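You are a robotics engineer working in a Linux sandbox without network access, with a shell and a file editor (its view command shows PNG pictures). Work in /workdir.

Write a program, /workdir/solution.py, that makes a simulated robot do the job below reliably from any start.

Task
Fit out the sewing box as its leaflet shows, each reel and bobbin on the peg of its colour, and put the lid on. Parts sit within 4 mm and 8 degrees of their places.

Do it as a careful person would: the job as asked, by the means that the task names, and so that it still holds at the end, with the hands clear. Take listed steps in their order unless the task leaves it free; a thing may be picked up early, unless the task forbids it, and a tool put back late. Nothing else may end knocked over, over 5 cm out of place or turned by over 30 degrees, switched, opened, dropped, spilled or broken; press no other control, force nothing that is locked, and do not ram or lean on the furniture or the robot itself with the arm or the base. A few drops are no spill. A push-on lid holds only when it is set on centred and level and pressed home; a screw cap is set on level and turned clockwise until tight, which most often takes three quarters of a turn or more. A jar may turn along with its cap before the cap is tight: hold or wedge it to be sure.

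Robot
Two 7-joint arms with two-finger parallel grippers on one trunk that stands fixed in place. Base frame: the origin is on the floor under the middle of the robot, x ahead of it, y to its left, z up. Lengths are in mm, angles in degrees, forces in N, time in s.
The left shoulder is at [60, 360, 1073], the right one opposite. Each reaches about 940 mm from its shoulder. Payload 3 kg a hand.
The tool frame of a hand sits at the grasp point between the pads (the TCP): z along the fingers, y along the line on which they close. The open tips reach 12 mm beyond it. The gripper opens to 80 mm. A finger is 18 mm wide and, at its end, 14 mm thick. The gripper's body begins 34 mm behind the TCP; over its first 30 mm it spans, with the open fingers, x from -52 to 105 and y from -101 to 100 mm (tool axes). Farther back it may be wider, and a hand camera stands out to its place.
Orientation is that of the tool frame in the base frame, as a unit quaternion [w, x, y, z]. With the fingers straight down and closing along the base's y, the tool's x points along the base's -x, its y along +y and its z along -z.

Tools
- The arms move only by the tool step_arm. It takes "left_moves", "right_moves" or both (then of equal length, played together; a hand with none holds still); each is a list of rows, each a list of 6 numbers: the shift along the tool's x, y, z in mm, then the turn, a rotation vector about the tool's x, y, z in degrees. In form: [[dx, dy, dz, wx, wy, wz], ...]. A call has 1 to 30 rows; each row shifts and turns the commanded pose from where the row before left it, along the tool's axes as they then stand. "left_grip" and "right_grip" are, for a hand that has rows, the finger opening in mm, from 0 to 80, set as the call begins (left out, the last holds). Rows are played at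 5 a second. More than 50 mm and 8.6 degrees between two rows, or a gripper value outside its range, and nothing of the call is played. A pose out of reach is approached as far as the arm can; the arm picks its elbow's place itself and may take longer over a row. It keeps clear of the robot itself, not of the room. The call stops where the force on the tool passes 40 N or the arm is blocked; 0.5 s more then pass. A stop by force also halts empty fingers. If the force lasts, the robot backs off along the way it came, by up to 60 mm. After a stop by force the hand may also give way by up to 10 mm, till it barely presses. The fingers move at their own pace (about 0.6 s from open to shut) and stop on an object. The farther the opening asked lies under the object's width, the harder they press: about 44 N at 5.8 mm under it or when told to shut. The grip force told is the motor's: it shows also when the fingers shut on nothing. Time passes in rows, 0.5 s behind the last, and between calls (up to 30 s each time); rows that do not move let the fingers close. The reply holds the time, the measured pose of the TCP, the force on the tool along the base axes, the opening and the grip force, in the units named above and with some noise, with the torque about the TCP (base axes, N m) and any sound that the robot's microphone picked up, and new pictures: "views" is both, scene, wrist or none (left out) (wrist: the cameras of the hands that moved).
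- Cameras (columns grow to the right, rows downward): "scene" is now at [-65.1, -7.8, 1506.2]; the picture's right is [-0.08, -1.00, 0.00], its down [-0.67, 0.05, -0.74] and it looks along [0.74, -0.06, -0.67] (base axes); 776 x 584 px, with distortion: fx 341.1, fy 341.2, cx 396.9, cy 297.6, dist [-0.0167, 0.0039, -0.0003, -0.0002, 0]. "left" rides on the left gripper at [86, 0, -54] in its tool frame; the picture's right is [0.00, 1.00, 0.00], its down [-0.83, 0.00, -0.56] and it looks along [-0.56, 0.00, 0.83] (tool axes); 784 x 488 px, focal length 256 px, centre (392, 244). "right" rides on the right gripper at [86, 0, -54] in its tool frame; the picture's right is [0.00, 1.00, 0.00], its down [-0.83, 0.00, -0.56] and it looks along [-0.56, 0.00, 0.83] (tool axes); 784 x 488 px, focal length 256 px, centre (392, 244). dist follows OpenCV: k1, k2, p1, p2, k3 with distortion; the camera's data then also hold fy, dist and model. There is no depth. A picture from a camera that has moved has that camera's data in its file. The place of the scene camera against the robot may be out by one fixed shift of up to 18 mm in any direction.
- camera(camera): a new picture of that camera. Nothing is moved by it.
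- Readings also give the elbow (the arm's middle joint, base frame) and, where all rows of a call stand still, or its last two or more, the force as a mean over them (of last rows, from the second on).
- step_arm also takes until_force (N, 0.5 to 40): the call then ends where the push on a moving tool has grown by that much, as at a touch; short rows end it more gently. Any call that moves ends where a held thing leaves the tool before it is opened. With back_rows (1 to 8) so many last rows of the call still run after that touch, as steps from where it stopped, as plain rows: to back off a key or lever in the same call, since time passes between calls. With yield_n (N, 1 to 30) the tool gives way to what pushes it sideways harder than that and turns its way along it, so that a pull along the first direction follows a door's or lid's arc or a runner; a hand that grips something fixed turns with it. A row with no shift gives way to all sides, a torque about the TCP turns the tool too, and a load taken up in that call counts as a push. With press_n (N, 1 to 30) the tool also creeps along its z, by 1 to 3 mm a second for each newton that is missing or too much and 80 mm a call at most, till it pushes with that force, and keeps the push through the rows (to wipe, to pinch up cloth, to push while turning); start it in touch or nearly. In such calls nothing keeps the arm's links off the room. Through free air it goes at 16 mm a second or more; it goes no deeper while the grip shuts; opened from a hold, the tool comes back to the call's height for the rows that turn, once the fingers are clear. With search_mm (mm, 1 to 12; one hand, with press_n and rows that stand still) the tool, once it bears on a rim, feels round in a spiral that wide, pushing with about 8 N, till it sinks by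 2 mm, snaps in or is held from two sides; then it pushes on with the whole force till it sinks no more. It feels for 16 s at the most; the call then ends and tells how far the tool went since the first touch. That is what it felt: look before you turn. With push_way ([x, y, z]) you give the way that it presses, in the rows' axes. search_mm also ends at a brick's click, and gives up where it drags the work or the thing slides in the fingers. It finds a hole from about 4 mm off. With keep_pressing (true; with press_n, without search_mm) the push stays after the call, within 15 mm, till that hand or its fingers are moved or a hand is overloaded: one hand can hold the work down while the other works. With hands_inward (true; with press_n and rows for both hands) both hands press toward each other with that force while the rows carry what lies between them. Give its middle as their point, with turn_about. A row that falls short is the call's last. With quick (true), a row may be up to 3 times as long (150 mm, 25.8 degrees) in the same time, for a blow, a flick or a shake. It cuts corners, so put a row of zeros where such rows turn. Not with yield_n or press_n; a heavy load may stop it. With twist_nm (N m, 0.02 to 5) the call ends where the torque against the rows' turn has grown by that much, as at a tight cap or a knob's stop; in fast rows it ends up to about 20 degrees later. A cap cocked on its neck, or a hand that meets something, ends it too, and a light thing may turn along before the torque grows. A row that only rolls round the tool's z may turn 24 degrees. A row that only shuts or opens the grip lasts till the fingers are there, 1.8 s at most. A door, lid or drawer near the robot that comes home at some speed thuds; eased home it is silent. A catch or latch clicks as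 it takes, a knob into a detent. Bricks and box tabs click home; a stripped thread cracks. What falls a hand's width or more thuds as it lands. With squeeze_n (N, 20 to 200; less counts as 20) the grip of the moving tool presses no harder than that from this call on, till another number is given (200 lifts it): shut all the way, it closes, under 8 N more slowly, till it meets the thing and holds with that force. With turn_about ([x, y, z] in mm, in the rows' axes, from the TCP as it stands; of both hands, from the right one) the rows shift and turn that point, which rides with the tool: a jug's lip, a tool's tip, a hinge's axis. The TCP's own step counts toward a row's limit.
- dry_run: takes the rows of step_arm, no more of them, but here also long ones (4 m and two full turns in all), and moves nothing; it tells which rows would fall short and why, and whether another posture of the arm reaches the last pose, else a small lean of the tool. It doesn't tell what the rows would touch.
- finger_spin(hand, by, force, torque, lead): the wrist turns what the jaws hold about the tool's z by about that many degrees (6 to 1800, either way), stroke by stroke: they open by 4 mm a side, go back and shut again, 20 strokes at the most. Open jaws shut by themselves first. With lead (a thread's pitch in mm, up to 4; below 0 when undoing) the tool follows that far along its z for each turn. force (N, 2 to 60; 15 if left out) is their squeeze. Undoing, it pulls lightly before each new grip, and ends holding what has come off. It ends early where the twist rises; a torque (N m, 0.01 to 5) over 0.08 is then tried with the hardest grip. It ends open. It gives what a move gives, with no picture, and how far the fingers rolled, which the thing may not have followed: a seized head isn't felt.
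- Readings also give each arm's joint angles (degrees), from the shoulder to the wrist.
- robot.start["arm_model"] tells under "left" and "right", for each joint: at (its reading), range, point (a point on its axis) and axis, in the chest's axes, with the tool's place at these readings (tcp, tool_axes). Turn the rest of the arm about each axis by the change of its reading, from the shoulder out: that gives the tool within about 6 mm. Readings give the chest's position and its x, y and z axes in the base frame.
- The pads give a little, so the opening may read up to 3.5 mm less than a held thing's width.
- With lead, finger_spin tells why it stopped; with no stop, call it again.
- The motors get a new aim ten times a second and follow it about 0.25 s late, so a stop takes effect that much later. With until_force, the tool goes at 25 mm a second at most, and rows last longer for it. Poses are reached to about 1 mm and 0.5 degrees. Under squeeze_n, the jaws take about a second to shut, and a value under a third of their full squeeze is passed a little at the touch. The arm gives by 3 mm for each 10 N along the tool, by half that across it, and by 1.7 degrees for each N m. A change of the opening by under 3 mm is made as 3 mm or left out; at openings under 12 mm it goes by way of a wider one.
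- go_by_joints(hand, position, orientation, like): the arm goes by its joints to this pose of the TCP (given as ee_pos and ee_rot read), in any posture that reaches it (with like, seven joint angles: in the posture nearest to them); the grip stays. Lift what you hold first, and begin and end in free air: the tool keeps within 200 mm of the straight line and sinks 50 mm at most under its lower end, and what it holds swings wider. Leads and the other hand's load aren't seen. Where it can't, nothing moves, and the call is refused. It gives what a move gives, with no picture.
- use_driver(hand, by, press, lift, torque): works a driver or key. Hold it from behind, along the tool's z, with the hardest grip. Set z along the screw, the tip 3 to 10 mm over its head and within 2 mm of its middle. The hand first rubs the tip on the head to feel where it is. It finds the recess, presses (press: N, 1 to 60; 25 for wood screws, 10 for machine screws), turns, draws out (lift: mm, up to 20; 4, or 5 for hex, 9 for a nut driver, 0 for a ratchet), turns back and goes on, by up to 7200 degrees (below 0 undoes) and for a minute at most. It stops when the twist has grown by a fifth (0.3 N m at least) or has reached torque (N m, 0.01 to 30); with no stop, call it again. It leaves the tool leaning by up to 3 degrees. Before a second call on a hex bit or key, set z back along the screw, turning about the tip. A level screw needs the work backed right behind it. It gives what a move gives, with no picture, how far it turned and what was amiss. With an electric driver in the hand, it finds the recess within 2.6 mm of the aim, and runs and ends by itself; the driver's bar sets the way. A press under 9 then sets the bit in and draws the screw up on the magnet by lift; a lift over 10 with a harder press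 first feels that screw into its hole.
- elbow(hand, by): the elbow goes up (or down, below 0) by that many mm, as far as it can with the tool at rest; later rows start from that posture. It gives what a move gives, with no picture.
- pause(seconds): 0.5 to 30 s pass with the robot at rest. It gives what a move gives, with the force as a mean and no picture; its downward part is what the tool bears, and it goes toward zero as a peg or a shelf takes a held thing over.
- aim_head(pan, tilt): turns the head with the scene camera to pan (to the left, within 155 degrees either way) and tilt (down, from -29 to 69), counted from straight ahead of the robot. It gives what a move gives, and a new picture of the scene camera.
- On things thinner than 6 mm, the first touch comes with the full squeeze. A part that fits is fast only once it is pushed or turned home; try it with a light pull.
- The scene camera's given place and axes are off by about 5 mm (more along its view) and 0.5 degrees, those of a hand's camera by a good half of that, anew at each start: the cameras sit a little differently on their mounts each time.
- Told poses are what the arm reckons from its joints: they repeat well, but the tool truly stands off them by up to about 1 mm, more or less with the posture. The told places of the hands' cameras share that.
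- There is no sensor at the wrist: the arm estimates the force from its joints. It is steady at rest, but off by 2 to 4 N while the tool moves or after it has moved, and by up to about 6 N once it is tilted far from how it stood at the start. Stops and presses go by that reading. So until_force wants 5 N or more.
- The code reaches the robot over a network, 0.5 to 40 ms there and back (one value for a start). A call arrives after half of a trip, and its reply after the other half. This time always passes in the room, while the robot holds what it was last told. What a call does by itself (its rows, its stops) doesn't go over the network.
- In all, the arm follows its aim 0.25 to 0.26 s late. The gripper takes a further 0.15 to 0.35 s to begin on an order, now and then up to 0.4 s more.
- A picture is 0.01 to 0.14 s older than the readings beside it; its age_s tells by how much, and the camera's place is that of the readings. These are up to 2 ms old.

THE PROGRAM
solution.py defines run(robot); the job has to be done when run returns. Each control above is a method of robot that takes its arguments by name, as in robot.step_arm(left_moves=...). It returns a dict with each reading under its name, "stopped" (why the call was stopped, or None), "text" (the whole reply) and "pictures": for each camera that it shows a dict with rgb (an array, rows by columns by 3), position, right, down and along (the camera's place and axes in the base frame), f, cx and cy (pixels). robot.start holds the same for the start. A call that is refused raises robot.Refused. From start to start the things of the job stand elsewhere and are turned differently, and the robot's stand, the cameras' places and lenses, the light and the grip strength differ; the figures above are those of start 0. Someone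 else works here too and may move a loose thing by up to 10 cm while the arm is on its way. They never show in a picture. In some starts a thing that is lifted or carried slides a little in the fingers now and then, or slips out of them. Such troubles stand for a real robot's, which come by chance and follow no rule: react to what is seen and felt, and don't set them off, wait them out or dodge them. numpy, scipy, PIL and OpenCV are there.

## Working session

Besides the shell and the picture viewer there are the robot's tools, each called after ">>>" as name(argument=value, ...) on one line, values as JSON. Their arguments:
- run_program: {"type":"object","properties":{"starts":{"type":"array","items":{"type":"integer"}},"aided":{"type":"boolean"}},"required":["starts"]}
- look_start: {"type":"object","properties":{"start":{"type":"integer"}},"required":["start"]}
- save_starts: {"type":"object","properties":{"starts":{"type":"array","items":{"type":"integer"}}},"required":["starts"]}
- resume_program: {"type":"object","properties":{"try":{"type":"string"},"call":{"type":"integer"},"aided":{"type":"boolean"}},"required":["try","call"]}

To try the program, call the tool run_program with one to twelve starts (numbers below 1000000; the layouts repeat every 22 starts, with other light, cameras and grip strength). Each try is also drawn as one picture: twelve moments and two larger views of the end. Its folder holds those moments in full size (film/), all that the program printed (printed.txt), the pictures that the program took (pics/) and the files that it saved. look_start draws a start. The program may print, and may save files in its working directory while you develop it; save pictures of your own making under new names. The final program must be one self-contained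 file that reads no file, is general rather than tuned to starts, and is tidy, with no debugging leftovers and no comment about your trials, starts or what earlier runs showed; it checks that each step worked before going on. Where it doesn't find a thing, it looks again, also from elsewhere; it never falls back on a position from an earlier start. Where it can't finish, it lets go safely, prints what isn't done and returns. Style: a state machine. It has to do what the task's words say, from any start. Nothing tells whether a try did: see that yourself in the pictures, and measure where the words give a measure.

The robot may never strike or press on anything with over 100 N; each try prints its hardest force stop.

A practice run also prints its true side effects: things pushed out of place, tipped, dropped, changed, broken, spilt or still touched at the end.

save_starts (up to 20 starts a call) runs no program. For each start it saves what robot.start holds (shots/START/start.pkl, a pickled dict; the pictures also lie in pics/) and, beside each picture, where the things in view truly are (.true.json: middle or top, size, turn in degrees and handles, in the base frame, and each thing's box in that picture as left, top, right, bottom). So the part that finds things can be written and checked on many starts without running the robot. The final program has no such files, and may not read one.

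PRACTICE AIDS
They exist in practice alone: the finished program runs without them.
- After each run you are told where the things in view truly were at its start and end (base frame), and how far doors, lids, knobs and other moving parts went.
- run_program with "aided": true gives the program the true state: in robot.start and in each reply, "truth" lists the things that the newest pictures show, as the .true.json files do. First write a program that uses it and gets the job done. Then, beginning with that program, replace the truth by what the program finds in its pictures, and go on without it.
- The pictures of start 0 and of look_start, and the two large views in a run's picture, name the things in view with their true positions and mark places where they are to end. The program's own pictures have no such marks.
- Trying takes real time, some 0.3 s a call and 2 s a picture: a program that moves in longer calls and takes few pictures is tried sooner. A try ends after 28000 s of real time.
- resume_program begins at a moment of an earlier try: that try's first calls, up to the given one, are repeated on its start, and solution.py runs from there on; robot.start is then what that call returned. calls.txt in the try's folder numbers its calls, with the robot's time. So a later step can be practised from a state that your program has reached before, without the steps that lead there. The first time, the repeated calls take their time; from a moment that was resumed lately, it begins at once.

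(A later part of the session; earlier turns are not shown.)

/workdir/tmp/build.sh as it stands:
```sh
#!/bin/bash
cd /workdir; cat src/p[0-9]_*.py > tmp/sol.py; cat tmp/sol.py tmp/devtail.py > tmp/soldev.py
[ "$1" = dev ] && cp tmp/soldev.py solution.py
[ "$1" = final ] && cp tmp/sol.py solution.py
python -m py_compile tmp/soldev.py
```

```bash
cd /workdir; sed -n 291,570p src/p7*.py; cat tmp/devtail.py
```

```text
        for arm in self.arms:
            views += self.look_around(arm, SURVEY)
            arm.calibrate(views[-len(SURVEY):])
        missing = self.find_all(views)
        if missing:
            for arm in self.arms[::-1]:
                views += self.look_around(arm, SECOND_SURVEY)
            missing = self.find_all(views)
        if missing:
            return self.give_up(f'not found: {", ".join(missing)}')
        self.box_start = self.things['box'].place
        self.map_ground()
        return self.choose

    def choose(self):
        name = next((name for name in self.steps if name not in self.fitted), None)
        if name is None:
            return self.finish
        all_upright = all(thing.upright for thing in self.others())
        if 'thimble' not in self.fitted and all_upright and self.tries['draw'] < 5 and self.room_to_draw()[0] >= 6:
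            return self.draw_box
        self.tries[name] += 1
        if self.tries[name] > TRIES:
            return self.give_up(f'the {name} would not go in')
        self.part, self.step = self.things[name], self.steps[name]
        self.receiver, self.plan = self.things[self.step.receiver], self.plan_fitting(self.part)
        return self.approach if self.plan else self.make_way

    def make_way(self):
        """No one grip takes the part to its place: sets it, or else what is in the way, down in front of the box."""
        wanted = self.part
        if wanted.name in SLOTS and not wanted.upright:
            ways = list(self.turnovers(wanted))
            if ways:
                (_, self.step, self.plan), self.receiver = min(ways, key=first), None
                return self.approach
        loose = sorted(self.others(wanted, *self.assembly()), key=lambda thing: norm(thing.place - wanted.place))
        near = [thing for thing in loose if norm(thing.place - wanted.place) < 120]
        for part in (wanted, self.room_to_draw()[1] if wanted.upright else None, *near):
            if part and part.name in self.steps and (part is wanted or not self.tries[part.name, wanted.name]):
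                for spot in self.relays(part) if part is wanted else self.spots_for(part, 0, yaw_of(part.pose), 4):
                    self.plan = self.plan_for(part, spot)
                    if self.plan:
                        self.tries[part.name, wanted.name] += 1
                        self.part, self.step, self.receiver = part, self.steps[part.name], None
                        return self.approach
        return self.give_up(f'no grip takes the {wanted.name} to its place')

    def draw_box(self):
        """Hooks the fingers behind the front wall and draws the box closer, so that the hands reach all of it."""
        self.tries['draw'] += 1
        box, distance, points = self.things['box'], self.room_to_draw()[0], hand_skin(30)
        hooks = np.array([tool_pose((-45, 0, LIP_TOP + 5), yaw, tilt) for yaw in (0, 180) for tilt in range(-20, 21, 5)])
        costs = np.abs(angles_of(hooks)[1]) / 5
        for things, shift in ((self.others(), 0), (self.others(*self.assembly()), distance + 10)):
            reliefs = {margin: relief(things, self.ground, margin) for margin in MARGINS}
            costs = costs + rate_poses(pose(-shift) @ box.pose @ hooks, self.arms, reliefs, points)[0]
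        if np.isinf(costs.min()):
            return self.choose
        arm, k = np.unravel_index(costs.argmin(), costs.shape)
        fingers = apply(hooks[k], points)
        play = fingers[fingers[:, 2] < LIP_TOP, 0].min() + INSIDE[0]
        self.use(self.arms[arm])
        self.travel(raised(box.pose @ hooks[k], 70), 30)
        view = self.look()
        if not self.locate(box, [view], 2, 1):
            self.locate_box(box, [view])
        elif self.move(box.pose @ hooks[k], until_force=8):
            start = self.arm.pose
            self.move(pose(-distance - play) @ start, stride=4, until_force=20)
            for thing in self.assembly():
                thing.pose = pose(min(self.arm.pose[0, 3] - start[0, 3] + play, 0)) @ thing.pose
            self.move(pose(4) @ self.arm.pose)
        self.move(raised(self.arm.pose, 80))
        self.locate(box, [self.look()], 3, 1)
        return self.choose

    def approach(self):
        """Comes down on the part, and looks twice on the way."""
        part, hold = self.part, self.plan.hold
        part.pose = self.plan.start
        self.use(self.plan.arm)
        self.travel(raised(part.pose @ hold, 80), self.plan.opening)
        views = [self.look()]
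        if not self.locate(part, views, 3):
            return self.back_off
        above = np.clip(part.corners()[:, 2].max() + 16 - (part.pose @ hold)[2, 3], 10, 35)
        if not self.move(raised(part.pose @ hold, above), until_force=10):
            return self.back_off
        views.append(self.look())
        if presence(part, views[1:], self.others()) < 0.4 or not self.locate(part, views, 1, 1):
            return self.back_off
        self.move(raised(part.pose @ hold, above - 3))
        self.move(part.pose @ hold, stride=3, until_force=8)
        return self.grasp if norm(self.arm.pose[:3, 3] - (part.pose @ hold)[:3, 3]) < 3 else self.back_off

    def back_off(self):
        self.hold = None
        self.move(raised(self.arm.pose, 60), stride=10)
        return self.lay_down if self.offered else self.search_again

    def grasp(self):
        part, arm = self.part, self.arm
        arm.grip(0, squeeze_n=20 if self.step.soft else 200)
        if not self.holding():
            arm.grip(self.plan.opening)
            return self.back_off
        if self.offered:
            giver = self.offered.arm
            giver.grip(40)
            giver.follow([giver.pose @ pose(z=-110)], stride=15)
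            giver.swing(giver.home)
            self.offered = None
            del self.things[giver.side]
        view, across = self.look(), arm.pose[:3, 1]
        part.pose = pose(*across * (across @ (arm.pose[:3, 3] - (part.pose @ self.plan.hold)[:3, 3]))) @ part.pose
        self.held_shape = part.squashed((arm.opening + 1) / self.step.width) if self.step.soft else part
        fit(self.held_shape, [view], self.others(), [(*0.4 * across, 0, 0, 0), *part.freedoms(0.3)], 1, arm.pose[:3, 3])
        self.plan.start = part.pose = self.held_shape.pose
        self.hold, self.sight = inverse(part.pose) @ arm.pose, self.sight_in_hand(view, part.pose)
        self.lifted.add(part.name)
        self.seat = inverse(self.receiver.pose) @ self.plan.goal if self.receiver else None
        return self.carry if self.step.lying is None else self.offer

    def offer(self):
        """Holds a divider that lay flat up on its edge, for the other hand to take."""
        arm, part = self.arm, self.part
        self.move(raised(arm.pose, 15), stride=4)
        self.move(raised(arm.pose, self.plan.goal[2, 3] - arm.pose[2, 3]))
        there = arm.swing(self.plan.goal @ self.plan.hold)
        self.mind_part()
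        self.things[arm.side] = arm.hand(arm.side)
        self.offered, self.plan = self.plan, self.plan_taking(part, self.things[arm.side]) if there else None
        self.hold, self.step, self.receiver = None, self.steps[part.name], self.things['box']
        if not self.plan:
            return self.lay_down
        self.arm = self.plan.arm
        return self.approach

    def lay_down(self):
        """The other hand could not take the divider: it goes back to where it lay."""
        self.plan, self.offered = self.offered, None
        self.use(self.plan.arm)
        del self.things[self.arm.side]
        self.arm.swing(self.arm.home)
        self.part.pose = self.plan.start
        self.travel(raised(self.part.pose @ self.plan.hold, 3))
        self.arm.grip(self.plan.opening)
        return self.back_off

    def carry(self):
        self.move(raised(self.arm.pose, 15), stride=4)
        self.travel(self.tool_at(0, 0, self.entry() + 40))
        self.tries['insert'] = 0
        return self.align

    def align(self):
        """Looks from two heights, and brings the part just over its place."""
        self.move(self.tool_at(0, 0, self.entry() + 40), stride=10, until_force=10)
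        views = [self.look()]
        self.follow_slide(views[0])
        if self.receiver and not self.locate_box(self.receiver, views):
            return self.put_back
        if norm((self.tool_at(0, 0, 0) - self.arm.pose)[:2, 3]) > 15:
            return self.carry
        self.move(self.tool_at(0, 0, self.entry() + 8), stride=10, until_force=10)
        views.append(self.look())
        self.follow_slide(views[1])
        if self.receiver and not self.step.press:
            self.locate(self.receiver, views, 0.7, 1)
        return self.insert

    def insert(self):
        """Lowers the part by feel. Where it catches, aims again, each time a little to another side."""
        arm, entry, fall = self.arm, self.entry(), self.plan.fall
        nudge = pose(*apply(pose(yaw=angles_of(arm.pose)[0]), (*NUDGES[self.tries['insert']], 0)))
        lead = self.receiver and self.step.lead or ((0, 0, entry + 3), (0, 0, max(entry - 10, fall)))
        way = [nudge @ self.tool_at(*mark) for mark in (*lead, (0, 0, fall))]
        self.move(way[0])
        if self.move(*way[1:-1], stride=1.3, until_force=8):
            self.move(way[-1], stride=2.5, until_force=8)
        self.tries['insert'] += 1
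        if arm.pose[2, 3] < way[-1][2, 3] + 2.5 or not self.receiver and self.tries['insert'] > 2:
            return self.release
        self.move(raised(arm.pose, way[0][2, 3] + 5 - arm.pose[2, 3]), stride=3)
        return self.align if self.tries['insert'] < len(NUDGES) else self.put_back

    def put_back(self):
        """The part will not go in as it is held: takes it back to where it stood, for a new grip."""
        self.receiver, self.plan.goal, self.plan.fall = None, self.plan.start, 0.0
        return self.carry

    def release(self):
        arm = self.arm
        if self.receiver and self.step.press:
            self.move(raised(arm.pose, -9), stride=1.2, until_force=self.step.press)
            self.move(raised(arm.pose, 0.5))
        self.part.pose = self.tool_at(0, 0, 0) @ inverse(self.hold)
        self.hold = None
        arm.grip(self.plan.opening)
        self.move(raised(arm.pose, 30), stride=5)
        self.move(raised(arm.pose, 45), opening=80)
        return self.check

    def check(self):
        views = [self.look()]
        if not self.receiver:
            return self.choose if self.locate(self.part, views, 2) else self.search_again
        return self.accept if self.sits(self.part, views) else self.search_again

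    def accept(self):
        self.part.pose = self.seat_of(self.part)
        self.fitted.append(self.part.name)
        return self.choose

    def search_again(self):
        """The part is not where it was thought to be: looks around there, then all over the table."""
        part, spot = self.part, self.part.place
        arm = self.arms[int(spot[1] < 0)] if abs(spot[1]) > 100 else self.arm
        x, y = np.clip(spot[0], 600, 750), spot[1] * arm.sign
        views = self.look_around(arm, [(x + dx, y + dy, 900, yaw) for dx, dy, yaw in CLOSE_SURVEY])
        for thing in self.others(part, *self.assembly()[1:]):
            if norm(thing.place - spot) < 130 and not self.locate(thing, nearest_views(views, thing.place), 2):
                if thing.name in self.steps:
                    self.find_again(thing.name, views)
        for viewpoints in (SURVEY, SECOND_SURVEY, None):
            if self.receiver and part.name in self.lifted and self.sits(part, nearest_views(views, self.seat_of(part)[:3, 3])):
                return self.accept
            if self.find_again(part.name, views):
                self.map_ground()
                return self.choose
            for arm in self.arms if viewpoints else ():
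                views += self.look_around(arm, viewpoints)
        return self.give_up(f'not found: {part.name}')

    def retreat(self):
        """Something unforeseen has stopped the arm: lifts the hand clear, and begins the step anew."""
        self.tries['retreat'] += 1
        if self.tries['retreat'] > 4 or self.extent is None:
            return self.give_up('the arm is hindered')
        self.move(raised(self.arm.pose, 50), stride=10)
        if self.offered:
            return self.lay_down
        return self.choose if self.hold is None else self.put_back

    def give_up(self, reason):
        print(f'Stopped, {reason}. Not done: {", ".join(name for name in self.steps if name not in self.fitted)}.')
        return self.finish

    def finish(self):
        """Sets down whatever is still held, and takes the hand away."""
        arm = self.arm
        if self.hold is not None:
            self.hold = None
            with contextlib.suppress(Hindered):
                self.move(raised(arm.pose, self.table + 12 - arm.pose[2, 3]), stride=5, until_force=6)
            arm.grip(self.plan.opening)
            self.move(raised(arm.pose, 60), stride=10)
        self.travel(arm.home, 80)

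    def advance(self, state):
        """Runs a state and gives the next one, which is a recovery if the state is cut short."""
        try:
            return state()
        except Slipped:
            return self.back_off
        except (Hindered, self.arms[0].robot.Refused):
            return None if state == self.finish else self.retreat


def run(robot):
    job = Job(robot)
    state = job.survey
    while state:
        state = job.advance(state)


# ================= development only
import pickle as _pk, time as _time, traceback as _tb, os as _os
np.set_printoptions(precision=2, suppress=True, linewidth=220)
_LOG = [None]
def log(*a):
    if _LOG[0]: print(*a, file=_LOG[0], flush=True)
def _six(T): return np.r_[T[:3, 3], rotation_of(T)]
_fit = fit
_QUIET = [0]
def fit(thing, views, others, freedoms, span=1.0, pivot=None):
    b = thing.pose.copy(); s = _fit(thing, views, others, freedoms, span, pivot)
    if not _QUIET[0]:
        log('    fit', thing.name, [getattr(v, 'k', None) for v in views], 'sup %.2f' % s, 'at', thing.pose[:3, 3], 'd', thing.pose[:3, 3] - b[:3, 3], rotation_of(thing.pose @ inverse(b)))
    return s
_search = search
def search(thing, views, others, *a, **k):
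    _QUIET[0] += 1; t0 = _time.process_time()
    try: r = _search(thing, views, others, *a, **k)
    finally: _QUIET[0] -= 1
    log('    search', thing.name, a[1:], None if r[1] is None else (r[1][:3, 3].round(1), round(yaw_of(r[1])), round(lean_of(r[1]))), '%.2f' % r[0], '%.0fs' % (_time.process_time() - t0))
    return r
_presence = presence
def presence(thing, views, others, rivals=()):
    p = _presence(thing, views, others, rivals)
    if not _QUIET[0] and p < 0.7: log('    presence', thing.name, '%.2f' % p)
    return p
_fs = Job.follow_slide
def _fs2(self, view):
    h = self.hold.copy(); s0 = self.sight[0]; _QUIET[0] += 1
    try: _fs(self, view)
    finally: _QUIET[0] -= 1
    if not np.allclose(h, self.hold): log('    SLIDE', _six(h @ inverse(self.hold)), '%.2f > %.2f' % (s0, self.sight[0]))
Job.follow_slide = _fs2
_look = Arm.look
_VIEWS = {}
def _look2(self):
    v = _look(self); v.k = self.robot.n
    if getattr(self.robot, 'replay', False): _VIEWS[v.k] = v
    return v
Arm.look = _look2
class _Rec:
    def __init__(s, robot):
        s.r = robot; s.start = robot.start; s.Refused = robot.Refused; s.n = 0; s.f = open('calls.pkl', 'wb'); s.dump('start', {}, robot.start)
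    def dump(s, name, kw, r):
        d = dict(r); d['pictures'] = {k: {**p, 'rgb': cv2.imencode('.png', p['rgb'])[1]} for k, p in r.get('pictures', {}).items()}
        _pk.dump((name, kw, d), s.f); s.f.flush()
    def __getattr__(s, name):
        def call(**kw):
            r = getattr(s.r, name)(**kw); s.n += 1; s.dump(name, kw, r); _logcall(s.n, name, kw, r); return r
        return call
def _logcall(n, name, kw, r):
    h = 'left' if 'left_moves' in kw else 'right'
    if 'right_ee_pos' not in r: log('  #%d' % n, name, r['text'][:200]); return
    o = {k: v for k, v in kw.items() if 'moves' not in k}
    extra = ' OUT_OF_REACH' if 'out of reach' in r['text'] else ''
    if 'search_mm' in kw or r.get('sound') or 'heard' in r['text']: extra += ' TEXT ' + r['text'][:260].replace('\n', '|')
    log('  #%d' % n, h[0], len(kw.get(h + '_moves', [])), o or '', 't%.0f' % r['t'], r[h + '_ee_pos'], 'F', r[h + '_contact_force'], 'o', r[h + '_opening'], ('STOP ' + r['stopped'][:60]) if r['stopped'] else '', extra)
def _drive(job, hook=None):
    state = job.survey
    while state:
        log('STATE', state.__name__, job.part.name if job.part else '')
        if state.__name__ == 'approach':
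            p = job.plan; log('    plan', p.arm.side, 'cost %.1f' % p.cost, 'fall %.1f' % p.fall, 'pick', np.array(angles_of(p.start @ p.hold)), '%.0f' % p.arm.stretch(p.start @ p.hold), 'place', np.array(angles_of(p.goal @ p.hold)), '%.0f' % p.arm.stretch(p.goal @ p.hold), 'hold', p.hold[:3, 3], 'open', p.opening, 'to', job.receiver.name if job.receiver else p.goal[:3, 3])
        if hook: hook(job, state.__name__)
        state = job.advance(state)
    log('END', len(job.fitted), {k: v for k, v in job.tries.items() if v > 1})
def run(robot):
    _LOG[0] = open('log.txt', 'w')
    try: _drive(Job(_Rec(robot)))
    except Exception: log(_tb.format_exc()); print('CRASH', _tb.format_exc()[-300:])
```

```bash
cd /workdir; cd tmp; ./build.sh dev; echo built; cat st.sh lg.sh; cat ins2.py | head -40
```

```text
built
#!/bin/bash
# st.sh run : unusual state sequences
for d in /workdir/runs/$1_start*; do [ -f $d/log.txt ] || continue; echo "== $d $(grep -c 'left the tool' $d/log.txt) slips, $(grep -c OUT_OF $d/log.txt) oor; $(tail -1 $d/log.txt | cut -c1-150)"; grep "STATE" $d/log.txt | awk '{printf "%s ", $2; if($2=="choose") printf "[%s %s %s]\n",$3,$4,$5}' | grep -v "^approach grasp carry align insert release check accept choose\|^survey\|^draw_box choose\|^finish" | sed 's/approach grasp carry/AGC/g; s/align insert/AI/g; s/release check/RC/g; s/search_again/SEARCH/g; s/ choose//' | uniq -c | cut -c5-; done
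#!/bin/bash
# lg.sh dir from-pattern nlines [skip]
n=$(grep -n -- "$2" $1/log.txt | sed -n "${4:-1}p" | cut -d: -f1)
sed -n "$n,$((n+$3))p" $1/log.txt | grep -v "'views'" | sed "s/'until_force': /uf/; s/stopped in row/row/; s/ ([a-z]* hand): the force on the tool changed//; s/  */ /g; s/\[ /[/g; s/ \]/]/g" | cut -c1-150
import re,sys,glob
import numpy as np
from collections import defaultdict
T=defaultdict(list)
for d in sorted(sum((glob.glob(f'/workdir/runs/{r}_start*') for r in sys.argv[1:]),[])):
    try: L=open(d+'/log.txt').read()
    except: continue
    for blk in L.split('STATE approach ')[1:]:
        name=blk.split('\n')[0]
        if 'STATE check' not in blk or ' to [' in blk.split('\n')[1]: continue
        ins=blk.split('STATE insert')[1].split('STATE')[0]
        stops=[l for l in ins.split('\n') if 'STOP' in l]
        chk=blk.split('STATE check')[1].split('STATE')[0]
        fits=[l for l in chk.split('\n') if 'fit ' in l]
        g=lambda l:np.array(re.findall(r'-?\d+\.\d*(?:e-?\d+)?',l.split(' d ')[1]),float)
        if len(fits)<2: continue
        b,p=g(fits[0]),g(fits[1])
        T[name].append(f"{d.split('start')[1]}:{len(stops)}s b{np.hypot(*b[:2]):.1f}/{abs(b[5]):.1f} p{np.hypot(*p[:2]):.1f},{p[2]:.1f}"+('!' if float(fits[1].split('sup ')[1][:4])<.55 else ''))
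for k,v in T.items(): print(k,' | '.join(v))
```

>>> run_program(starts=[46,47,48,49,50,52])

```text
start 46: the program ran to its end; ended at 987 s after 489 calls; force stops 0; side effects: none; picture: runs/017_start46/film.png
truly, at the start (base frame, mm): long divider middle [711.0, 285.0, 755.0], turned -94.0 degrees; short divider middle [643.0, 290.0, 755.0], turned -94.0 degrees; short divider middle [677.0, 288.0, 755.0], turned -94.0 degrees; peg rack middle [637.0, 86.0, 773.0], turned -80.0 degrees; cotton reel middle [838.0, -277.0, 758.0], turned 85.0 degrees; plastic bobbin middle [667.0, -231.0, 746.0], turned 86.0 degrees; cotton reel middle [667.0, -165.0, 758.0], turned 89.0 degrees; plastic bobbin middle [657.0, -336.0, 746.0], turned 68.0 degrees; cotton reel middle [730.0, -394.0, 758.0], turned 61.0 degrees; plastic bobbin middle [689.0, -111.0, 746.0], turned 100.0 degrees; cotton reel middle [721.0, -242.0, 758.0], turned 110.0 degrees; plastic bobbin middle [597.0, -219.0, 746.0], turned 107.0 degrees; brass thimble middle [672.0, -295.0, 751.0], turned 109.0 degrees; needle case middle [787.0, -357.0, 768.0], turned 124.0 degrees; felt pincushion middle [846.0, -340.0, 758.0], turned -95.0 degrees; round tape measure middle [791.0, -179.0, 750.0], turned -85.0 degrees
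truly, at the end (base frame, mm): long divider middle [777.0, -8.0, 759.0], turned 90.0 degrees; short divider middle [744.0, -47.0, 759.0], turned 0.0 degrees; short divider middle [744.0, 30.0, 759.0], turned 0.0 degrees; peg rack middle [809.0, -7.0, 781.0], turned -90.0 degrees; cotton reel middle [809.0, 56.0, 780.0], turned 50.0 degrees; plastic bobbin middle [809.0, 56.0, 804.0], turned 158.0 degrees; cotton reel middle [809.0, 24.0, 780.0], turned 110.0 degrees; plastic bobbin middle [809.0, 24.0, 804.0], turned -155.0 degrees; cotton reel middle [809.0, -39.0, 780.0], turned 82.0 degrees; plastic bobbin middle [809.0, -39.0, 804.0], turned 160.0 degrees; cotton reel middle [809.0, -71.0, 780.0], turned 120.0 degrees; plastic bobbin middle [809.0, -71.0, 804.0], turned 116.0 degrees; brass thimble middle [809.0, 90.0, 787.0], turned 171.0 degrees; needle case middle [809.0, -103.0, 780.0], turned 143.0 degrees; felt pincushion middle [737.0, 72.0, 766.0], turned -45.0 degrees; round tape measure middle [737.0, -8.0, 758.0], turned -89.0 degrees

start 47: the program ran to its end; ended at 977 s after 503 calls; force stops 0; side effects: none; picture: runs/017_start47/film.png
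truly, at the start (base frame, mm): long divider middle [672.0, 271.0, 755.0], turned -95.0 degrees; short divider middle [605.0, 277.0, 755.0], turned -95.0 degrees; short divider middle [639.0, 274.0, 755.0], turned -95.0 degrees; peg rack middle [661.0, 13.0, 773.0], turned -86.0 degrees; cotton reel middle [718.0, -293.0, 758.0], turned 62.0 degrees; plastic bobbin middle [596.0, -109.0, 746.0], turned 53.0 degrees; cotton reel middle [833.0, -253.0, 758.0], turned 91.0 degrees; plastic bobbin middle [616.0, -240.0, 746.0], turned 68.0 degrees; cotton reel middle [731.0, -368.0, 758.0], turned 95.0 degrees; plastic bobbin middle [639.0, -133.0, 746.0], turned 97.0 degrees; cotton reel middle [684.0, -219.0, 758.0], turned 114.0 degrees; plastic bobbin middle [647.0, -294.0, 746.0], turned 119.0 degrees; brass thimble middle [766.0, -270.0, 751.0], turned 79.0 degrees; needle case middle [792.0, -323.0, 768.0], turned 88.0 degrees; felt pincushion middle [915.0, -300.0, 758.0], turned -74.0 degrees; round tape measure middle [784.0, -188.0, 750.0], turned -107.0 degrees
truly, at the end (base frame, mm): long divider middle [779.0, -11.0, 759.0], turned -90.0 degrees; short divider middle [746.0, -50.0, 759.0], turned 0.0 degrees; short divider middle [746.0, 28.0, 759.0], turned 0.0 degrees; peg rack middle [811.0, -10.0, 781.0], turned -90.0 degrees; cotton reel middle [811.0, 53.0, 780.0], turned 72.0 degrees; plastic bobbin middle [810.0, 54.0, 804.0], turned 94.0 degrees; cotton reel middle [811.0, 22.0, 780.0], turned 120.0 degrees; plastic bobbin middle [811.0, 22.0, 804.0], turned 78.0 degrees; cotton reel middle [811.0, -42.0, 780.0], turned 115.0 degrees; plastic bobbin middle [810.0, -42.0, 804.0], turned 87.0 degrees; cotton reel middle [811.0, -74.0, 780.0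], turned 124.0 degrees; plastic bobbin middle [811.0, -74.0, 804.0], turned 129.0 degrees; brass thimble middle [811.0, 85.0, 787.0], turned 120.0 degrees; needle case middle [811.0, -107.0, 780.0], turned 107.0 degrees; felt pincushion middle [739.0, 66.0, 766.0], turned -104.0 degrees; round tape measure middle [739.0, -11.0, 758.0], turned -89.0 degrees

start 48: the program ran to its end; ended at 1015 s after 516 calls; force stops 0; side effects: none; picture: runs/017_start48/film.png
truly, at the start (base frame, mm): long divider middle [696.0, 258.0, 755.0], turned -83.0 degrees; short divider middle [629.0, 249.0, 755.0], turned -83.0 degrees; short divider middle [663.0, 254.0, 755.0], turned -83.0 degrees; peg rack middle [610.0, -34.0, 773.0], turned -100.0 degrees; cotton reel middle [721.0, -304.0, 758.0], turned 58.0 degrees; plastic bobbin middle [590.0, -190.0, 746.0], turned 67.0 degrees; cotton reel middle [682.0, -78.0, 758.0], turned 110.0 degrees; plastic bobbin middle [695.0, -362.0, 746.0], turned 88.0 degrees; cotton reel middle [752.0, -387.0, 758.0], turned 108.0 degrees; plastic bobbin middle [748.0, -231.0, 746.0], turned 79.0 degrees; cotton reel middle [701.0, -248.0, 758.0], turned 67.0 degrees; plastic bobbin middle [643.0, -299.0, 746.0], turned 73.0 degrees; brass thimble middle [683.0, -177.0, 751.0], turned 118.0 degrees; needle case middle [805.0, -329.0, 768.0], turned 112.0 degrees; felt pincushion middle [921.0, -298.0, 758.0], turned -87.0 degrees; round tape measure middle [823.0, -205.0, 750.0], turned -110.0 degrees
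truly, at the end (base frame, mm): long divider middle [778.0, -2.0, 759.0], turned -89.0 degrees; short divider middle [746.0, -41.0, 759.0], turned 1.0 degrees; short divider middle [745.0, 36.0, 759.0], turned 1.0 degrees; peg rack middle [810.0, -1.0, 781.0], turned -89.0 degrees; cotton reel middle [810.0, 63.0, 780.0], turned 41.0 degrees; plastic bobbin middle [810.0, 63.0, 804.0], turned 98.0 degrees; cotton reel middle [810.0, 31.0, 780.0], turned 40.0 degrees; plastic bobbin middle [810.0, 31.0, 804.0], turned -135.0 degrees; cotton reel middle [811.0, -32.0, 780.0], turned 130.0 degrees; plastic bobbin middle [811.0, -32.0, 804.0], turned 69.0 degrees; cotton reel middle [812.0, -64.0, 780.0], turned 87.0 degrees; plastic bobbin middle [811.0, -64.0, 804.0], turned 84.0 degrees; brass thimble middle [809.0, 96.0, 787.0], turned 79.0 degrees; needle case middle [812.0, -96.0, 780.0], turned 134.0 degrees; felt pincushion middle [736.0, 73.0, 766.0], turned -107.0 degrees; round tape measure middle [740.0, -3.0, 758.0], turned -89.0 degrees

start 49: the simulator could not run this start; take another

start 50: the program ran to its end; ended at 1016 s after 514 calls; force stops 0; side effects: none; picture: runs/017_start50/film.png
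truly, at the start (base frame, mm): long divider middle [697.0, 272.0, 755.0], turned -81.0 degrees; short divider middle [630.0, 261.0, 755.0], turned -81.0 degrees; short divider middle [664.0, 266.0, 755.0], turned -81.0 degrees; peg rack middle [678.0, -27.0, 773.0], turned -80.0 degrees; cotton reel middle [698.0, -293.0, 758.0], turned 81.0 degrees; plastic bobbin middle [592.0, -261.0, 746.0], turned 115.0 degrees; cotton reel middle [576.0, -83.0, 758.0], turned 87.0 degrees; plastic bobbin middle [726.0, -402.0, 746.0], turned 85.0 degrees; cotton reel middle [701.0, -348.0, 758.0], turned 102.0 degrees; plastic bobbin middle [652.0, -202.0, 746.0], turned 120.0 degrees; cotton reel middle [608.0, -137.0, 758.0], turned 102.0 degrees; plastic bobbin middle [768.0, -372.0, 746.0], turned 68.0 degrees; brass thimble middle [712.0, -219.0, 751.0], turned 65.0 degrees; needle case middle [784.0, -327.0, 768.0], turned 54.0 degrees; felt pincushion middle [904.0, -327.0, 758.0], turned -102.0 degrees; round tape measure middle [773.0, -187.0, 750.0], turned -110.0 degrees
truly, at the end (base frame, mm): long divider middle [779.0, -10.0, 759.0], turned -90.0 degrees; short divider middle [746.0, -49.0, 759.0], turned 0.0 degrees; short divider middle [746.0, 28.0, 759.0], turned 0.0 degrees; peg rack middle [811.0, -10.0, 781.0], turned -90.0 degrees; cotton reel middle [812.0, 54.0, 780.0], turned 91.0 degrees; plastic bobbin middle [811.0, 54.0, 804.0], turned 108.0 degrees; cotton reel middle [812.0, 22.0, 780.0], turned 108.0 degrees; plastic bobbin middle [811.0, 22.0, 804.0], turned -111.0 degrees; cotton reel middle [812.0, -42.0, 780.0], turned 112.0 degrees; plastic bobbin middle [811.0, -42.0, 804.0], turned 120.0 degrees; cotton reel middle [812.0, -74.0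, 780.0], turned 105.0 degrees; plastic bobbin middle [811.0, -74.0, 804.0], turned 98.0 degrees; brass thimble middle [810.0, 85.0, 787.0], turned 112.0 degrees; needle case middle [811.0, -107.0, 780.0], turned 75.0 degrees; felt pincushion middle [739.0, 68.0, 766.0], turned -132.0 degrees; round tape measure middle [739.0, -10.0, 758.0], turned -88.0 degrees

start 52: the program ran to its end; ended at 878 s after 449 calls; force stops 0; side effects: none; picture: runs/017_start52/film.png
truly, at the start (base frame, mm): long divider middle [658.0, 286.0, 755.0], turned -77.0 degrees; short divider middle [592.0, 270.0, 755.0], turned -77.0 degrees; short divider middle [625.0, 278.0, 755.0], turned -77.0 degrees; peg rack middle [640.0, 13.0, 773.0], turned -80.0 degrees; cotton reel middle [716.0, -291.0, 758.0], turned 85.0 degrees; plastic bobbin middle [586.0, -254.0, 746.0], turned 70.0 degrees; cotton reel middle [706.0, -169.0, 758.0], turned 109.0 degrees; plastic bobbin middle [645.0, -249.0, 746.0], turned 112.0 degrees; cotton reel middle [829.0, -405.0, 758.0], turned 61.0 degrees; plastic bobbin middle [590.0, -178.0, 746.0], turned 115.0 degrees; cotton reel middle [712.0, -245.0, 758.0], turned 125.0 degrees; plastic bobbin middle [639.0, -330.0, 746.0], turned 120.0 degrees; brass thimble middle [763.0, -296.0, 751.0], turned 86.0 degrees; needle case middle [847.0, -279.0, 768.0], turned 108.0 degrees; felt pincushion middle [845.0, -335.0, 758.0], turned -86.0 degrees; round tape measure middle [784.0, -224.0, 750.0], turned -87.0 degrees
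truly, at the end (base frame, mm): long divider middle [775.0, -10.0, 759.0], turned -90.0 degrees; short divider middle [742.0, -48.0, 759.0], turned 0.0 degrees; short divider middle [742.0, 28.0, 759.0], turned 0.0 degrees; peg rack middle [807.0, -10.0, 781.0], turned -90.0 degrees; cotton reel middle [807.0, 55.0, 780.0], turned 85.0 degrees; plastic bobbin middle [807.0, 54.0, 804.0], turned 61.0 degrees; cotton reel middle [807.0, 22.0, 780.0], turned 79.0 degrees; plastic bobbin middle [807.0, 22.0, 804.0], turned 92.0 degrees; cotton reel middle [807.0, -41.0, 780.0], turned 91.0 degrees; plastic bobbin middle [807.0, -41.0, 804.0], turned 115.0 degrees; cotton reel middle [806.0, -73.0, 780.0], turned 143.0 degrees; plastic bobbin middle [806.0, -74.0, 804.0], turned 130.0 degrees; brass thimble middle [807.0, 87.0, 787.0], turned 96.0 degrees; needle case middle [806.0, -106.0, 780.0], turned 127.0 degrees; felt pincushion middle [737.0, 66.0, 766.0], turned -37.0 degrees; round tape measure middle [735.0, -9.0, 758.0], turned -89.0 degrees
```

```bash
cd /workdir/tmp; ./st.sh 017; python ins2.py 017; for s in 46 47 48 50 52; do cat ../runs/017_start$s/printed.txt; done; ls ../runs/017_start49 2>/dev/null; tail -5 ../runs/017_start49/log.txt
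```

```text
== /workdir/runs/017_start46 0 slips, 0 oor; END 18 {'draw': 2, 'thimble': 2}
  1 AGC AI AI AI RC accept [red reel ]
  1 make_way AGC AI RC [thimble  ]
== /workdir/runs/017_start47 0 slips, 0 oor; END 18 {'insert': 5, 'thimble': 2, 'lid': 2}
  1 make_way AGC AI RC [thimble  ]
  1 approach back_off SEARCH [lid  ]
  1 AGC AI AI AI AI AI RC accept [lid  ]
== /workdir/runs/017_start48 0 slips, 0 oor; END 18 {'draw': 2, 'long divider': 2}
  1 AGC AI AI AI AI AI put_back carry AI RC [long divider ]
== /workdir/runs/017_start49 1 slips, 0 oor;   #394 l 1 {'views': 'wrist'} t816 [625.8, 53.7, 827.0] F [-1.1, -2.4, -2.8] o 15.2  
  1 AGC AI RC SEARCH accept [red bobbin ]
  1 AGC back_off SEARCH [needle case ]
  1 make_way AGC AI RC [button tin ]
  1 make_way AGC AI RC [needle case ]
  1 make_way AGC AI align 
== /workdir/runs/017_start50 0 slips, 0 oor; END 18 {'draw': 2, 'long divider': 2, 'thimble': 2}
  1 make_way AGC AI RC [long divider ]
  1 AGC AI AI RC accept [second short divider]
  1 AGC AI AI AI RC accept [blue reel ]
  1 make_way AGC AI RC [thimble  ]
== /workdir/runs/017_start52 0 slips, 0 oor; END 18 {}
  1 AGC AI AI RC accept [second short divider]
long divider 46:0s b0.5/0.1 p0.3,0.4 | 47:0s b0.8/0.1 p0.4,0.7 | 48:0s b1.0/0.0 p0.7,0.6 | 49:0s b0.8/0.1 p0.7,0.5 | 50:0s b1.8/0.1 p0.5,0.3 | 52:0s b0.6/0.1 p0.2,0.4
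first short divider 46:0s b0.3/0.1 p0.4,0.1! | 47:0s b0.9/0.2 p0.5,0.2 | 48:0s b1.0/0.5 p0.2,0.2 | 49:0s b0.5/0.3 p0.4,0.1 | 50:0s b0.7/0.2 p0.5,0.0! | 52:0s b1.5/0.5 p0.8,0.2!
second short divider 46:0s b0.2/0.1 p0.5,-0.3! | 47:0s b0.2/0.1 p0.4,0.1 | 48:0s b0.4/0.0 p0.2,0.3 | 49:0s b0.3/0.2 p0.9,0.6 | 50:0s b0.1/0.1 p0.3,0.1! | 52:1s b0.2/0.1 p0.4,0.1!
rack 46:0s b0.6/0.1 p0.8,-0.4 | 47:0s b1.6/0.1 p0.8,-0.3 | 48:0s b0.4/0.0 p0.8,-0.3 | 49:0s b0.3/0.1 p0.7,-0.3 | 50:0s b0.4/0.1 p0.9,-0.6 | 52:0s b0.4/0.1 p0.4,-0.6
red reel 46:1s b0.3/0.1 p0.7,0.5 | 47:0s b0.2/0.1 p0.4,-0.0 | 48:0s b1.0/0.1 p0.2,0.7 | 49:0s b0.2/0.1 p0.6,0.6 | 50:0s b0.3/0.1 p0.2,0.6 | 52:0s b0.9/0.3 p0.7,0.4
yellow reel 46:0s b1.4/0.0 p0.4,0.6 | 47:0s b0.3/0.0 p0.5,0.6 | 48:0s b0.7/0.0 p0.2,0.5 | 49:0s b0.3/0.2 p0.2,-0.1 | 50:0s b1.0/0.1 p0.2,0.4 | 52:0s b0.1/0.1 p0.4,0.1
green reel 46:0s b1.0/0.0 p0.5,0.7 | 47:0s b0.7/0.1 p0.7,0.4 | 48:0s b0.6/0.1 p0.4,1.3 | 49:0s b0.5/0.0 p0.6,0.7 | 50:0s b1.1/0.1 p0.3,0.8 | 52:0s b0.0/0.1 p0.4,0.6
blue reel 46:0s b1.0/0.1 p0.2,0.6 | 47:0s b0.3/0.0 p0.5,0.4 | 48:0s b0.1/0.0 p0.4,1.2 | 49:0s b0.2/0.1 p0.2,0.9 | 50:1s b0.2/0.0 p0.4,0.9 | 52:0s b0.2/0.2 p0.4,0.7
red bobbin 46:0s b0.5/0.0 p1.3,-0.2 | 47:0s b0.3/0.0 p0.6,-0.1 | 48:0s b0.1/0.1 p0.7,0.0 | 49:0s b0.3/0.0 p0.4,0.2 | 50:0s b0.4/0.1 p0.3,-0.0 | 52:0s b0.3/0.1 p1.0,-0.1
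yellow bobbin 46:0s b0.2/0.1 p1.0,-0.7 | 47:0s b0.4/0.1 p0.3,0.1 | 48:0s b0.2/0.1 p1.2,-0.5 | 49:0s b0.8/0.0 p0.3,0.1 | 50:0s b0.4/0.0 p1.2,-0.6 | 52:0s b0.4/0.1 p0.6,0.2
green bobbin 46:0s b0.2/0.0 p0.7,-0.0 | 47:0s b0.4/0.1 p0.8,-0.2 | 48:0s b0.3/0.1 p0.5,0.1 | 49:0s b0.1/0.0 p0.6,-0.1 | 50:0s b0.2/0.0 p0.4,0.1 | 52:0s b0.5/0.1 p0.3,0.0
blue bobbin 46:0s b0.3/0.1 p0.6,0.2 | 47:0s b0.2/0.0 p0.5,0.1 | 48:0s b0.4/0.1 p0.3,0.4 | 49:0s b0.2/0.1 p0.4,0.2 | 50:0s b0.1/0.1 p0.4,0.3 | 52:0s b0.1/0.1 p0.3,0.4
needle case 46:0s b0.2/0.1 p0.4,0.6 | 47:0s b0.2/0.1 p0.3,0.2 | 48:0s b0.2/0.1 p0.4,0.9 | 50:0s b0.1/0.1 p0.7,0.3 | 52:0s b0.1/0.1 p0.4,0.3
thimble 46:0s b0.2/0.1 p0.6,-0.8 | 47:0s b0.1/0.0 p0.4,0.0 | 48:0s b0.3/0.0 p0.5,-0.5 | 50:0s b0.7/0.0 p0.5,-0.3 | 52:0s b0.3/0.1 p0.4,-0.2
pincushion 46:0s b0.7/0.1 p2.5,1.6! | 47:0s b0.4/0.2 p0.8,-0.2! | 48:0s b0.4/0.2 p1.8,-1.0 | 50:0s b0.2/0.1 p1.3,-0.6 | 52:0s b0.1/0.1 p1.2,-1.1
tape measure 46:0s b0.1/0.0 p0.6,-0.2 | 47:0s b0.2/0.0 p0.8,-0.2 | 48:0s b0.3/0.1 p1.1,-1.4 | 50:0s b0.4/0.0 p0.5,-1.0 | 52:0s b0.1/0.0 p0.4,-0.2
button tin 46:0s b0.6/0.2 p0.6,0.7 | 47:0s b0.2/0.0 p0.2,0.9 | 48:0s b0.2/0.0 p1.5,0.9 | 50:0s b0.1/0.0 p1.4,0.5 | 52:0s b0.1/0.0 p0.2,0.3
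calls.pkl
log.txt
pics
printed.txt
solution.py
  #391 l 10 {'until_force': 8} t788 [626.0, 53.3, 783.0] F [-1.7, -1.1, 0.5] o 15.2 STOP stopped in row 10 (left hand): the force on the tool changed 
  #392 l 6  t802 [625.8, 53.7, 796.0] F [-1.0, -1.4, -2.2] o 15.2  
STATE align needle case
  #393 l 5 {'until_force': 10} t812 [625.8, 53.6, 827.1] F [-1.0, -2.5, -2.8] o 15.2  
  #394 l 1 {'views': 'wrist'} t816 [625.8, 53.7, 827.0] F [-1.1, -2.4, -2.8] o 15.2  
```

View /workdir/runs/017_start46/film.png

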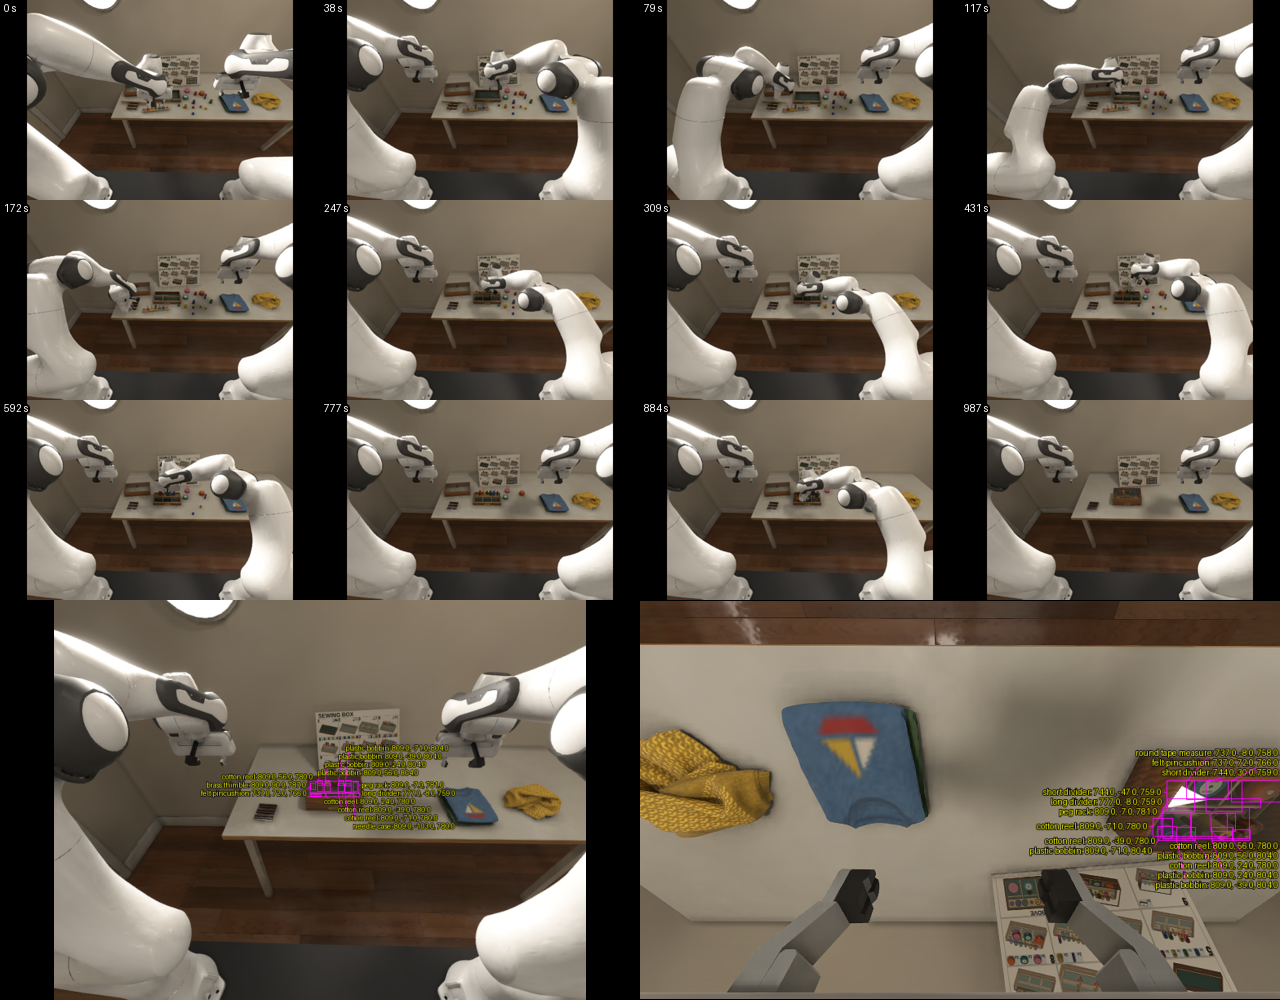

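```bash
cd /workdir/tmp; ./lg.sh ../runs/017_start47 "STATE approach lid" 95
```

```text
STATE approach lid
 plan left cost 0.5 fall 0.0 pick [-57.22 5.] 687 place [-49.95 5.] 694 hold [0. 0. 71.] open 33 to box
 #435 r 21 {'right_grip': 80.0} t837 [649.6, -430.7, 1018.5] F [0.2, 0.3, -0.6] o 79.9 
 #436 r 0 {'hand': 'right', 'position': [650.0, -430.0, 1020.0], 'orientation': [0.0, 0.0, 1.0, 0.0], 'like': [0.0, 15.0, 0.0, 120.0, 0.0, 55.0, 0.0]}
 #437 l 15 {'left_grip': 33.0} t842 [838.4, 272.3, 892.1] F [-1.5, 1.1, -1.1] o 32.7 
 fit lid [438] sup 0.01 at [831.82 268.57 741.21] d [-7.2 -3.86 0.] [0. 0. -0.]
 fit lid [438] sup 0.03 at [832.52 283.06 741.21] d [-6.5 10.64 0.] [0. 0. -0.33]
STATE back_off lid
 #439 l 8 t845 [838.4, 272.4, 953.1] F [-0.4, 1.0, -0.5] o 32.7 
STATE search_again lid
 #440 l 8 {'left_grip': 80.0} t847 [729.4, 342.3, 900.1] F [0.1, 0.3, 0.8] o 79.9 
 #442 l 8 {'left_grip': 80.0} t851 [790.1, 272.3, 900.3] F [-2.1, 2.1, 1.0] o 79.9 
 #444 l 8 {'left_grip': 80.0} t854 [730.0, 202.4, 900.3] F [-0.4, 1.4, 0.8] o 79.9 
 search lid () (array([911.7, 293.9, 740.6]), -8, 0) 0.96 2s
STATE choose lid
STATE approach lid
 plan left cost 2.6 fall 0.0 pick [-178.19 -25.] 696 place [-169.95 -25.] 650 hold [0. 0. 74.] open 33 to box
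 #446 l 30 {'left_grip': 33.0} t864 [856.9, 266.3, 896.7] F [-1.3, 0.8, 1.4] o 33.0 
 #447 l 14 {'left_grip': 33.0} t868 [912.1, 293.7, 894.3] F [-1.1, -0.3, 2.3] o 33.0 
 fit lid [448] sup 0.77 at [912.34 293.51 740.57] d [0.6 -0.35 0.] [0. 0. -0.04]
 #449 l 4 {uf10} t872 [912.0, 293.3, 834.1] F [-1.4, 0.7, 1.6] o 33.0 
 fit lid [448, 450] sup 0.67 at [912.24 294.26 741.39] d [-0.09 0.75 0.83] [0. 0. -0.12]
 #451 l 2 t874 [912.2, 294.4, 831.8] F [-0.8, -0.5, 2.0] o 33.0 
 #452 l 7 {uf8} t877 [912.0, 294.1, 815.3] F [0.1, 0.7, 1.7] o 33.0 
STATE grasp lid
 #453 l 6 {'squeeze_n': 200, 'left_grip': 0.0} t879 [912.0, 294.2, 815.4] F [0.1, 1.1, 1.8] o 23.1 
 fit lid [454] sup 0.58 at [912.39 294.79 741.39] d [0.15 0.69 0.] [0. 0. -0.04]
 fit lid [454] sup 0.60 at [912.3 294.61 741.12] d [-0.09 -0.18 -0.28] [-0.1 0.17 -0.04]
STATE carry lid
 #455 l 5 t882 [912.0, 294.2, 829.8] F [-0.6, 0.6, -1.5] o 23.1 
 #456 l 21 t887 [766.9, -11.7, 898.6] F [-1.3, 0.7, -1.3] o 23.1 
 #457 l 2 {uf12} t888 [766.6, -11.5, 890.7] F [-1.2, -0.1, -0.9] o 23.1 
STATE align lid
 #458 l 2 {uf10} t889 [766.6, -11.5, 890.7] F [-1.3, -0.2, -0.7] o 23.1 
 fit box [459] sup 0.66 at [766.35 -11.9 740.22] d [0.04 -0.94 -0.35] [0. 0. 0.06]
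 #460 l 5 {uf10} t893 [766.7, -12.8, 857.0] F [-0.6, -0.5, -0.3] o 23.1 
STATE insert lid
 #462 l 2 t895 [771.7, -7.9, 855.4] F [-1.1, 0.8, -1.1] o 23.1 
 #463 l 16 {uf8} t899 [765.6, -13.5, 847.1] F [2.0, 1.5, 1.3] o 23.1 
 #464 l 3 {uf8} t900 [765.8, -13.4, 846.9] F [-0.3, 2.4, 4.7] o 23.1 
 #465 l 7 t902 [765.7, -13.4, 858.8] F [-1.9, -0.2, -3.1] o 23.1 
STATE align lid
 #466 l 4 {uf10} t904 [766.2, -13.2, 888.5] F [-0.8, 0.0, -1.9] o 23.1 
 fit box [467] sup 0.64 at [766.14 -12. 740.32] d [-0.21 -0.1 -0.24] [0. 0. -0.]
 fit box [467] sup 0.64 at [766.14 -12. 740.32] d [-0.2 -0.1 -0.24] [0. 0. -0.]
 #468 l 5 {uf10} t908 [765.9, -13.0, 856.8] F [-0.8, 0.9, 0.5] o 23.1 
STATE insert lid
 #470 l 2 t910 [770.0, -8.4, 855.1] F [-0.9, -0.1, -1.7] o 23.1 
 #471 l 16 {uf8} t914 [764.7, -13.4, 847.7] F [2.7, 1.3, 3.2] o 23.1 
 #472 l 3 {uf8} t915 [765.3, -13.0, 847.1] F [0.6, 0.6, 4.9] o 23.1 
 #473 l 7 t917 [764.9, -12.8, 858.9] F [-0.6, 0.6, -1.9] o 23.1 
STATE align lid
 #474 l 4 {uf10} t919 [765.2, -13.3, 888.3] F [-0.9, 0.4, -1.8] o 23.1 
 fit box [475] sup 0.66 at [766.11 -11.94 740.16] d [-0.03 0.05 -0.4] [0. 0. -0.]
 #476 l 5 {uf10} t922 [765.4, -12.5, 856.8] F [-1.2, 0.3, 0.4] o 23.1 
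STATE insert lid
 #478 l 2 t924 [772.5, -7.2, 855.0] F [-1.1, 1.2, -1.3] o 23.1 
 #479 l 16 {uf8} t928 [765.8, -13.1, 846.9] F [0.0, 1.9, 3.6] o 23.1 
 #480 l 3 {uf8} t930 [766.0, -13.1, 846.8] F [-3.9, 3.5, 6.3] o 23.1 
 #481 l 7 t932 [766.2, -13.2, 859.1] F [-1.0, 0.9, -1.1] o 23.1 
STATE align lid
 #482 l 4 {uf10} t934 [765.4, -13.0, 888.3] F [-0.8, 0.7, -1.7] o 23.1 
 fit box [483] sup 0.64 at [766.12 -12.04 740.19] d [0.01 -0.1 -0.34] [0. 0. -0.02]
 fit box [483] sup 0.64 at [766.12 -12.04 740.18] d [0.01 -0.1 -0.35] [0. 0. -0.02]
 #484 l 5 {uf10} t937 [766.2, -12.6, 856.8] F [-0.4, 0.2, 0.4] o 23.1 
STATE insert lid
 #486 l 2 t939 [771.4, -9.1, 854.9] F [-1.3, 0.9, -1.5] o 23.1 
 #487 l 16 {uf8} t943 [765.3, -14.4, 847.5] F [3.0, 0.3, 3.1] o 23.1 
 #488 l 3 {uf8} t944 [765.5, -14.2, 847.4] F [-1.0, 2.3, 6.9] o 23.1 
 #489 l 7 t947 [765.4, -14.2, 858.5] F [-0.6, 0.8, -2.2] o 23.1 
STATE align lid
 #490 l 4 {uf10} t949 [766.1, -12.9, 887.4] F [-1.1, 1.7, -2.7] o 23.1 
 SLIDE [-0.18 1.58 -1.11 1.03 0.17 0.24] 0.60 > 0.75
 fit box [491] sup 0.65 at [766.05 -11.81 740.] d [-0.07 0.24 -0.5] [0. 0. -0.03]
 #492 l 5 {uf10} t953 [766.0, -13.2, 857.8] F [-0.9, 0.4, -0.7] o 23.1 
STATE insert lid
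 #494 l 2 t955 [770.9, -6.8, 855.8] F [-1.6, 0.4, -0.9] o 23.1 
 #495 l 16 {uf8} t959 [765.1, -12.5, 847.2] F [-0.4, 1.2, -0.7] o 23.1 
 #496 l 2 {uf8} t960 [765.6, -12.5, 846.6] F [0.6, 1.2, 2.8] o 23.1 
```

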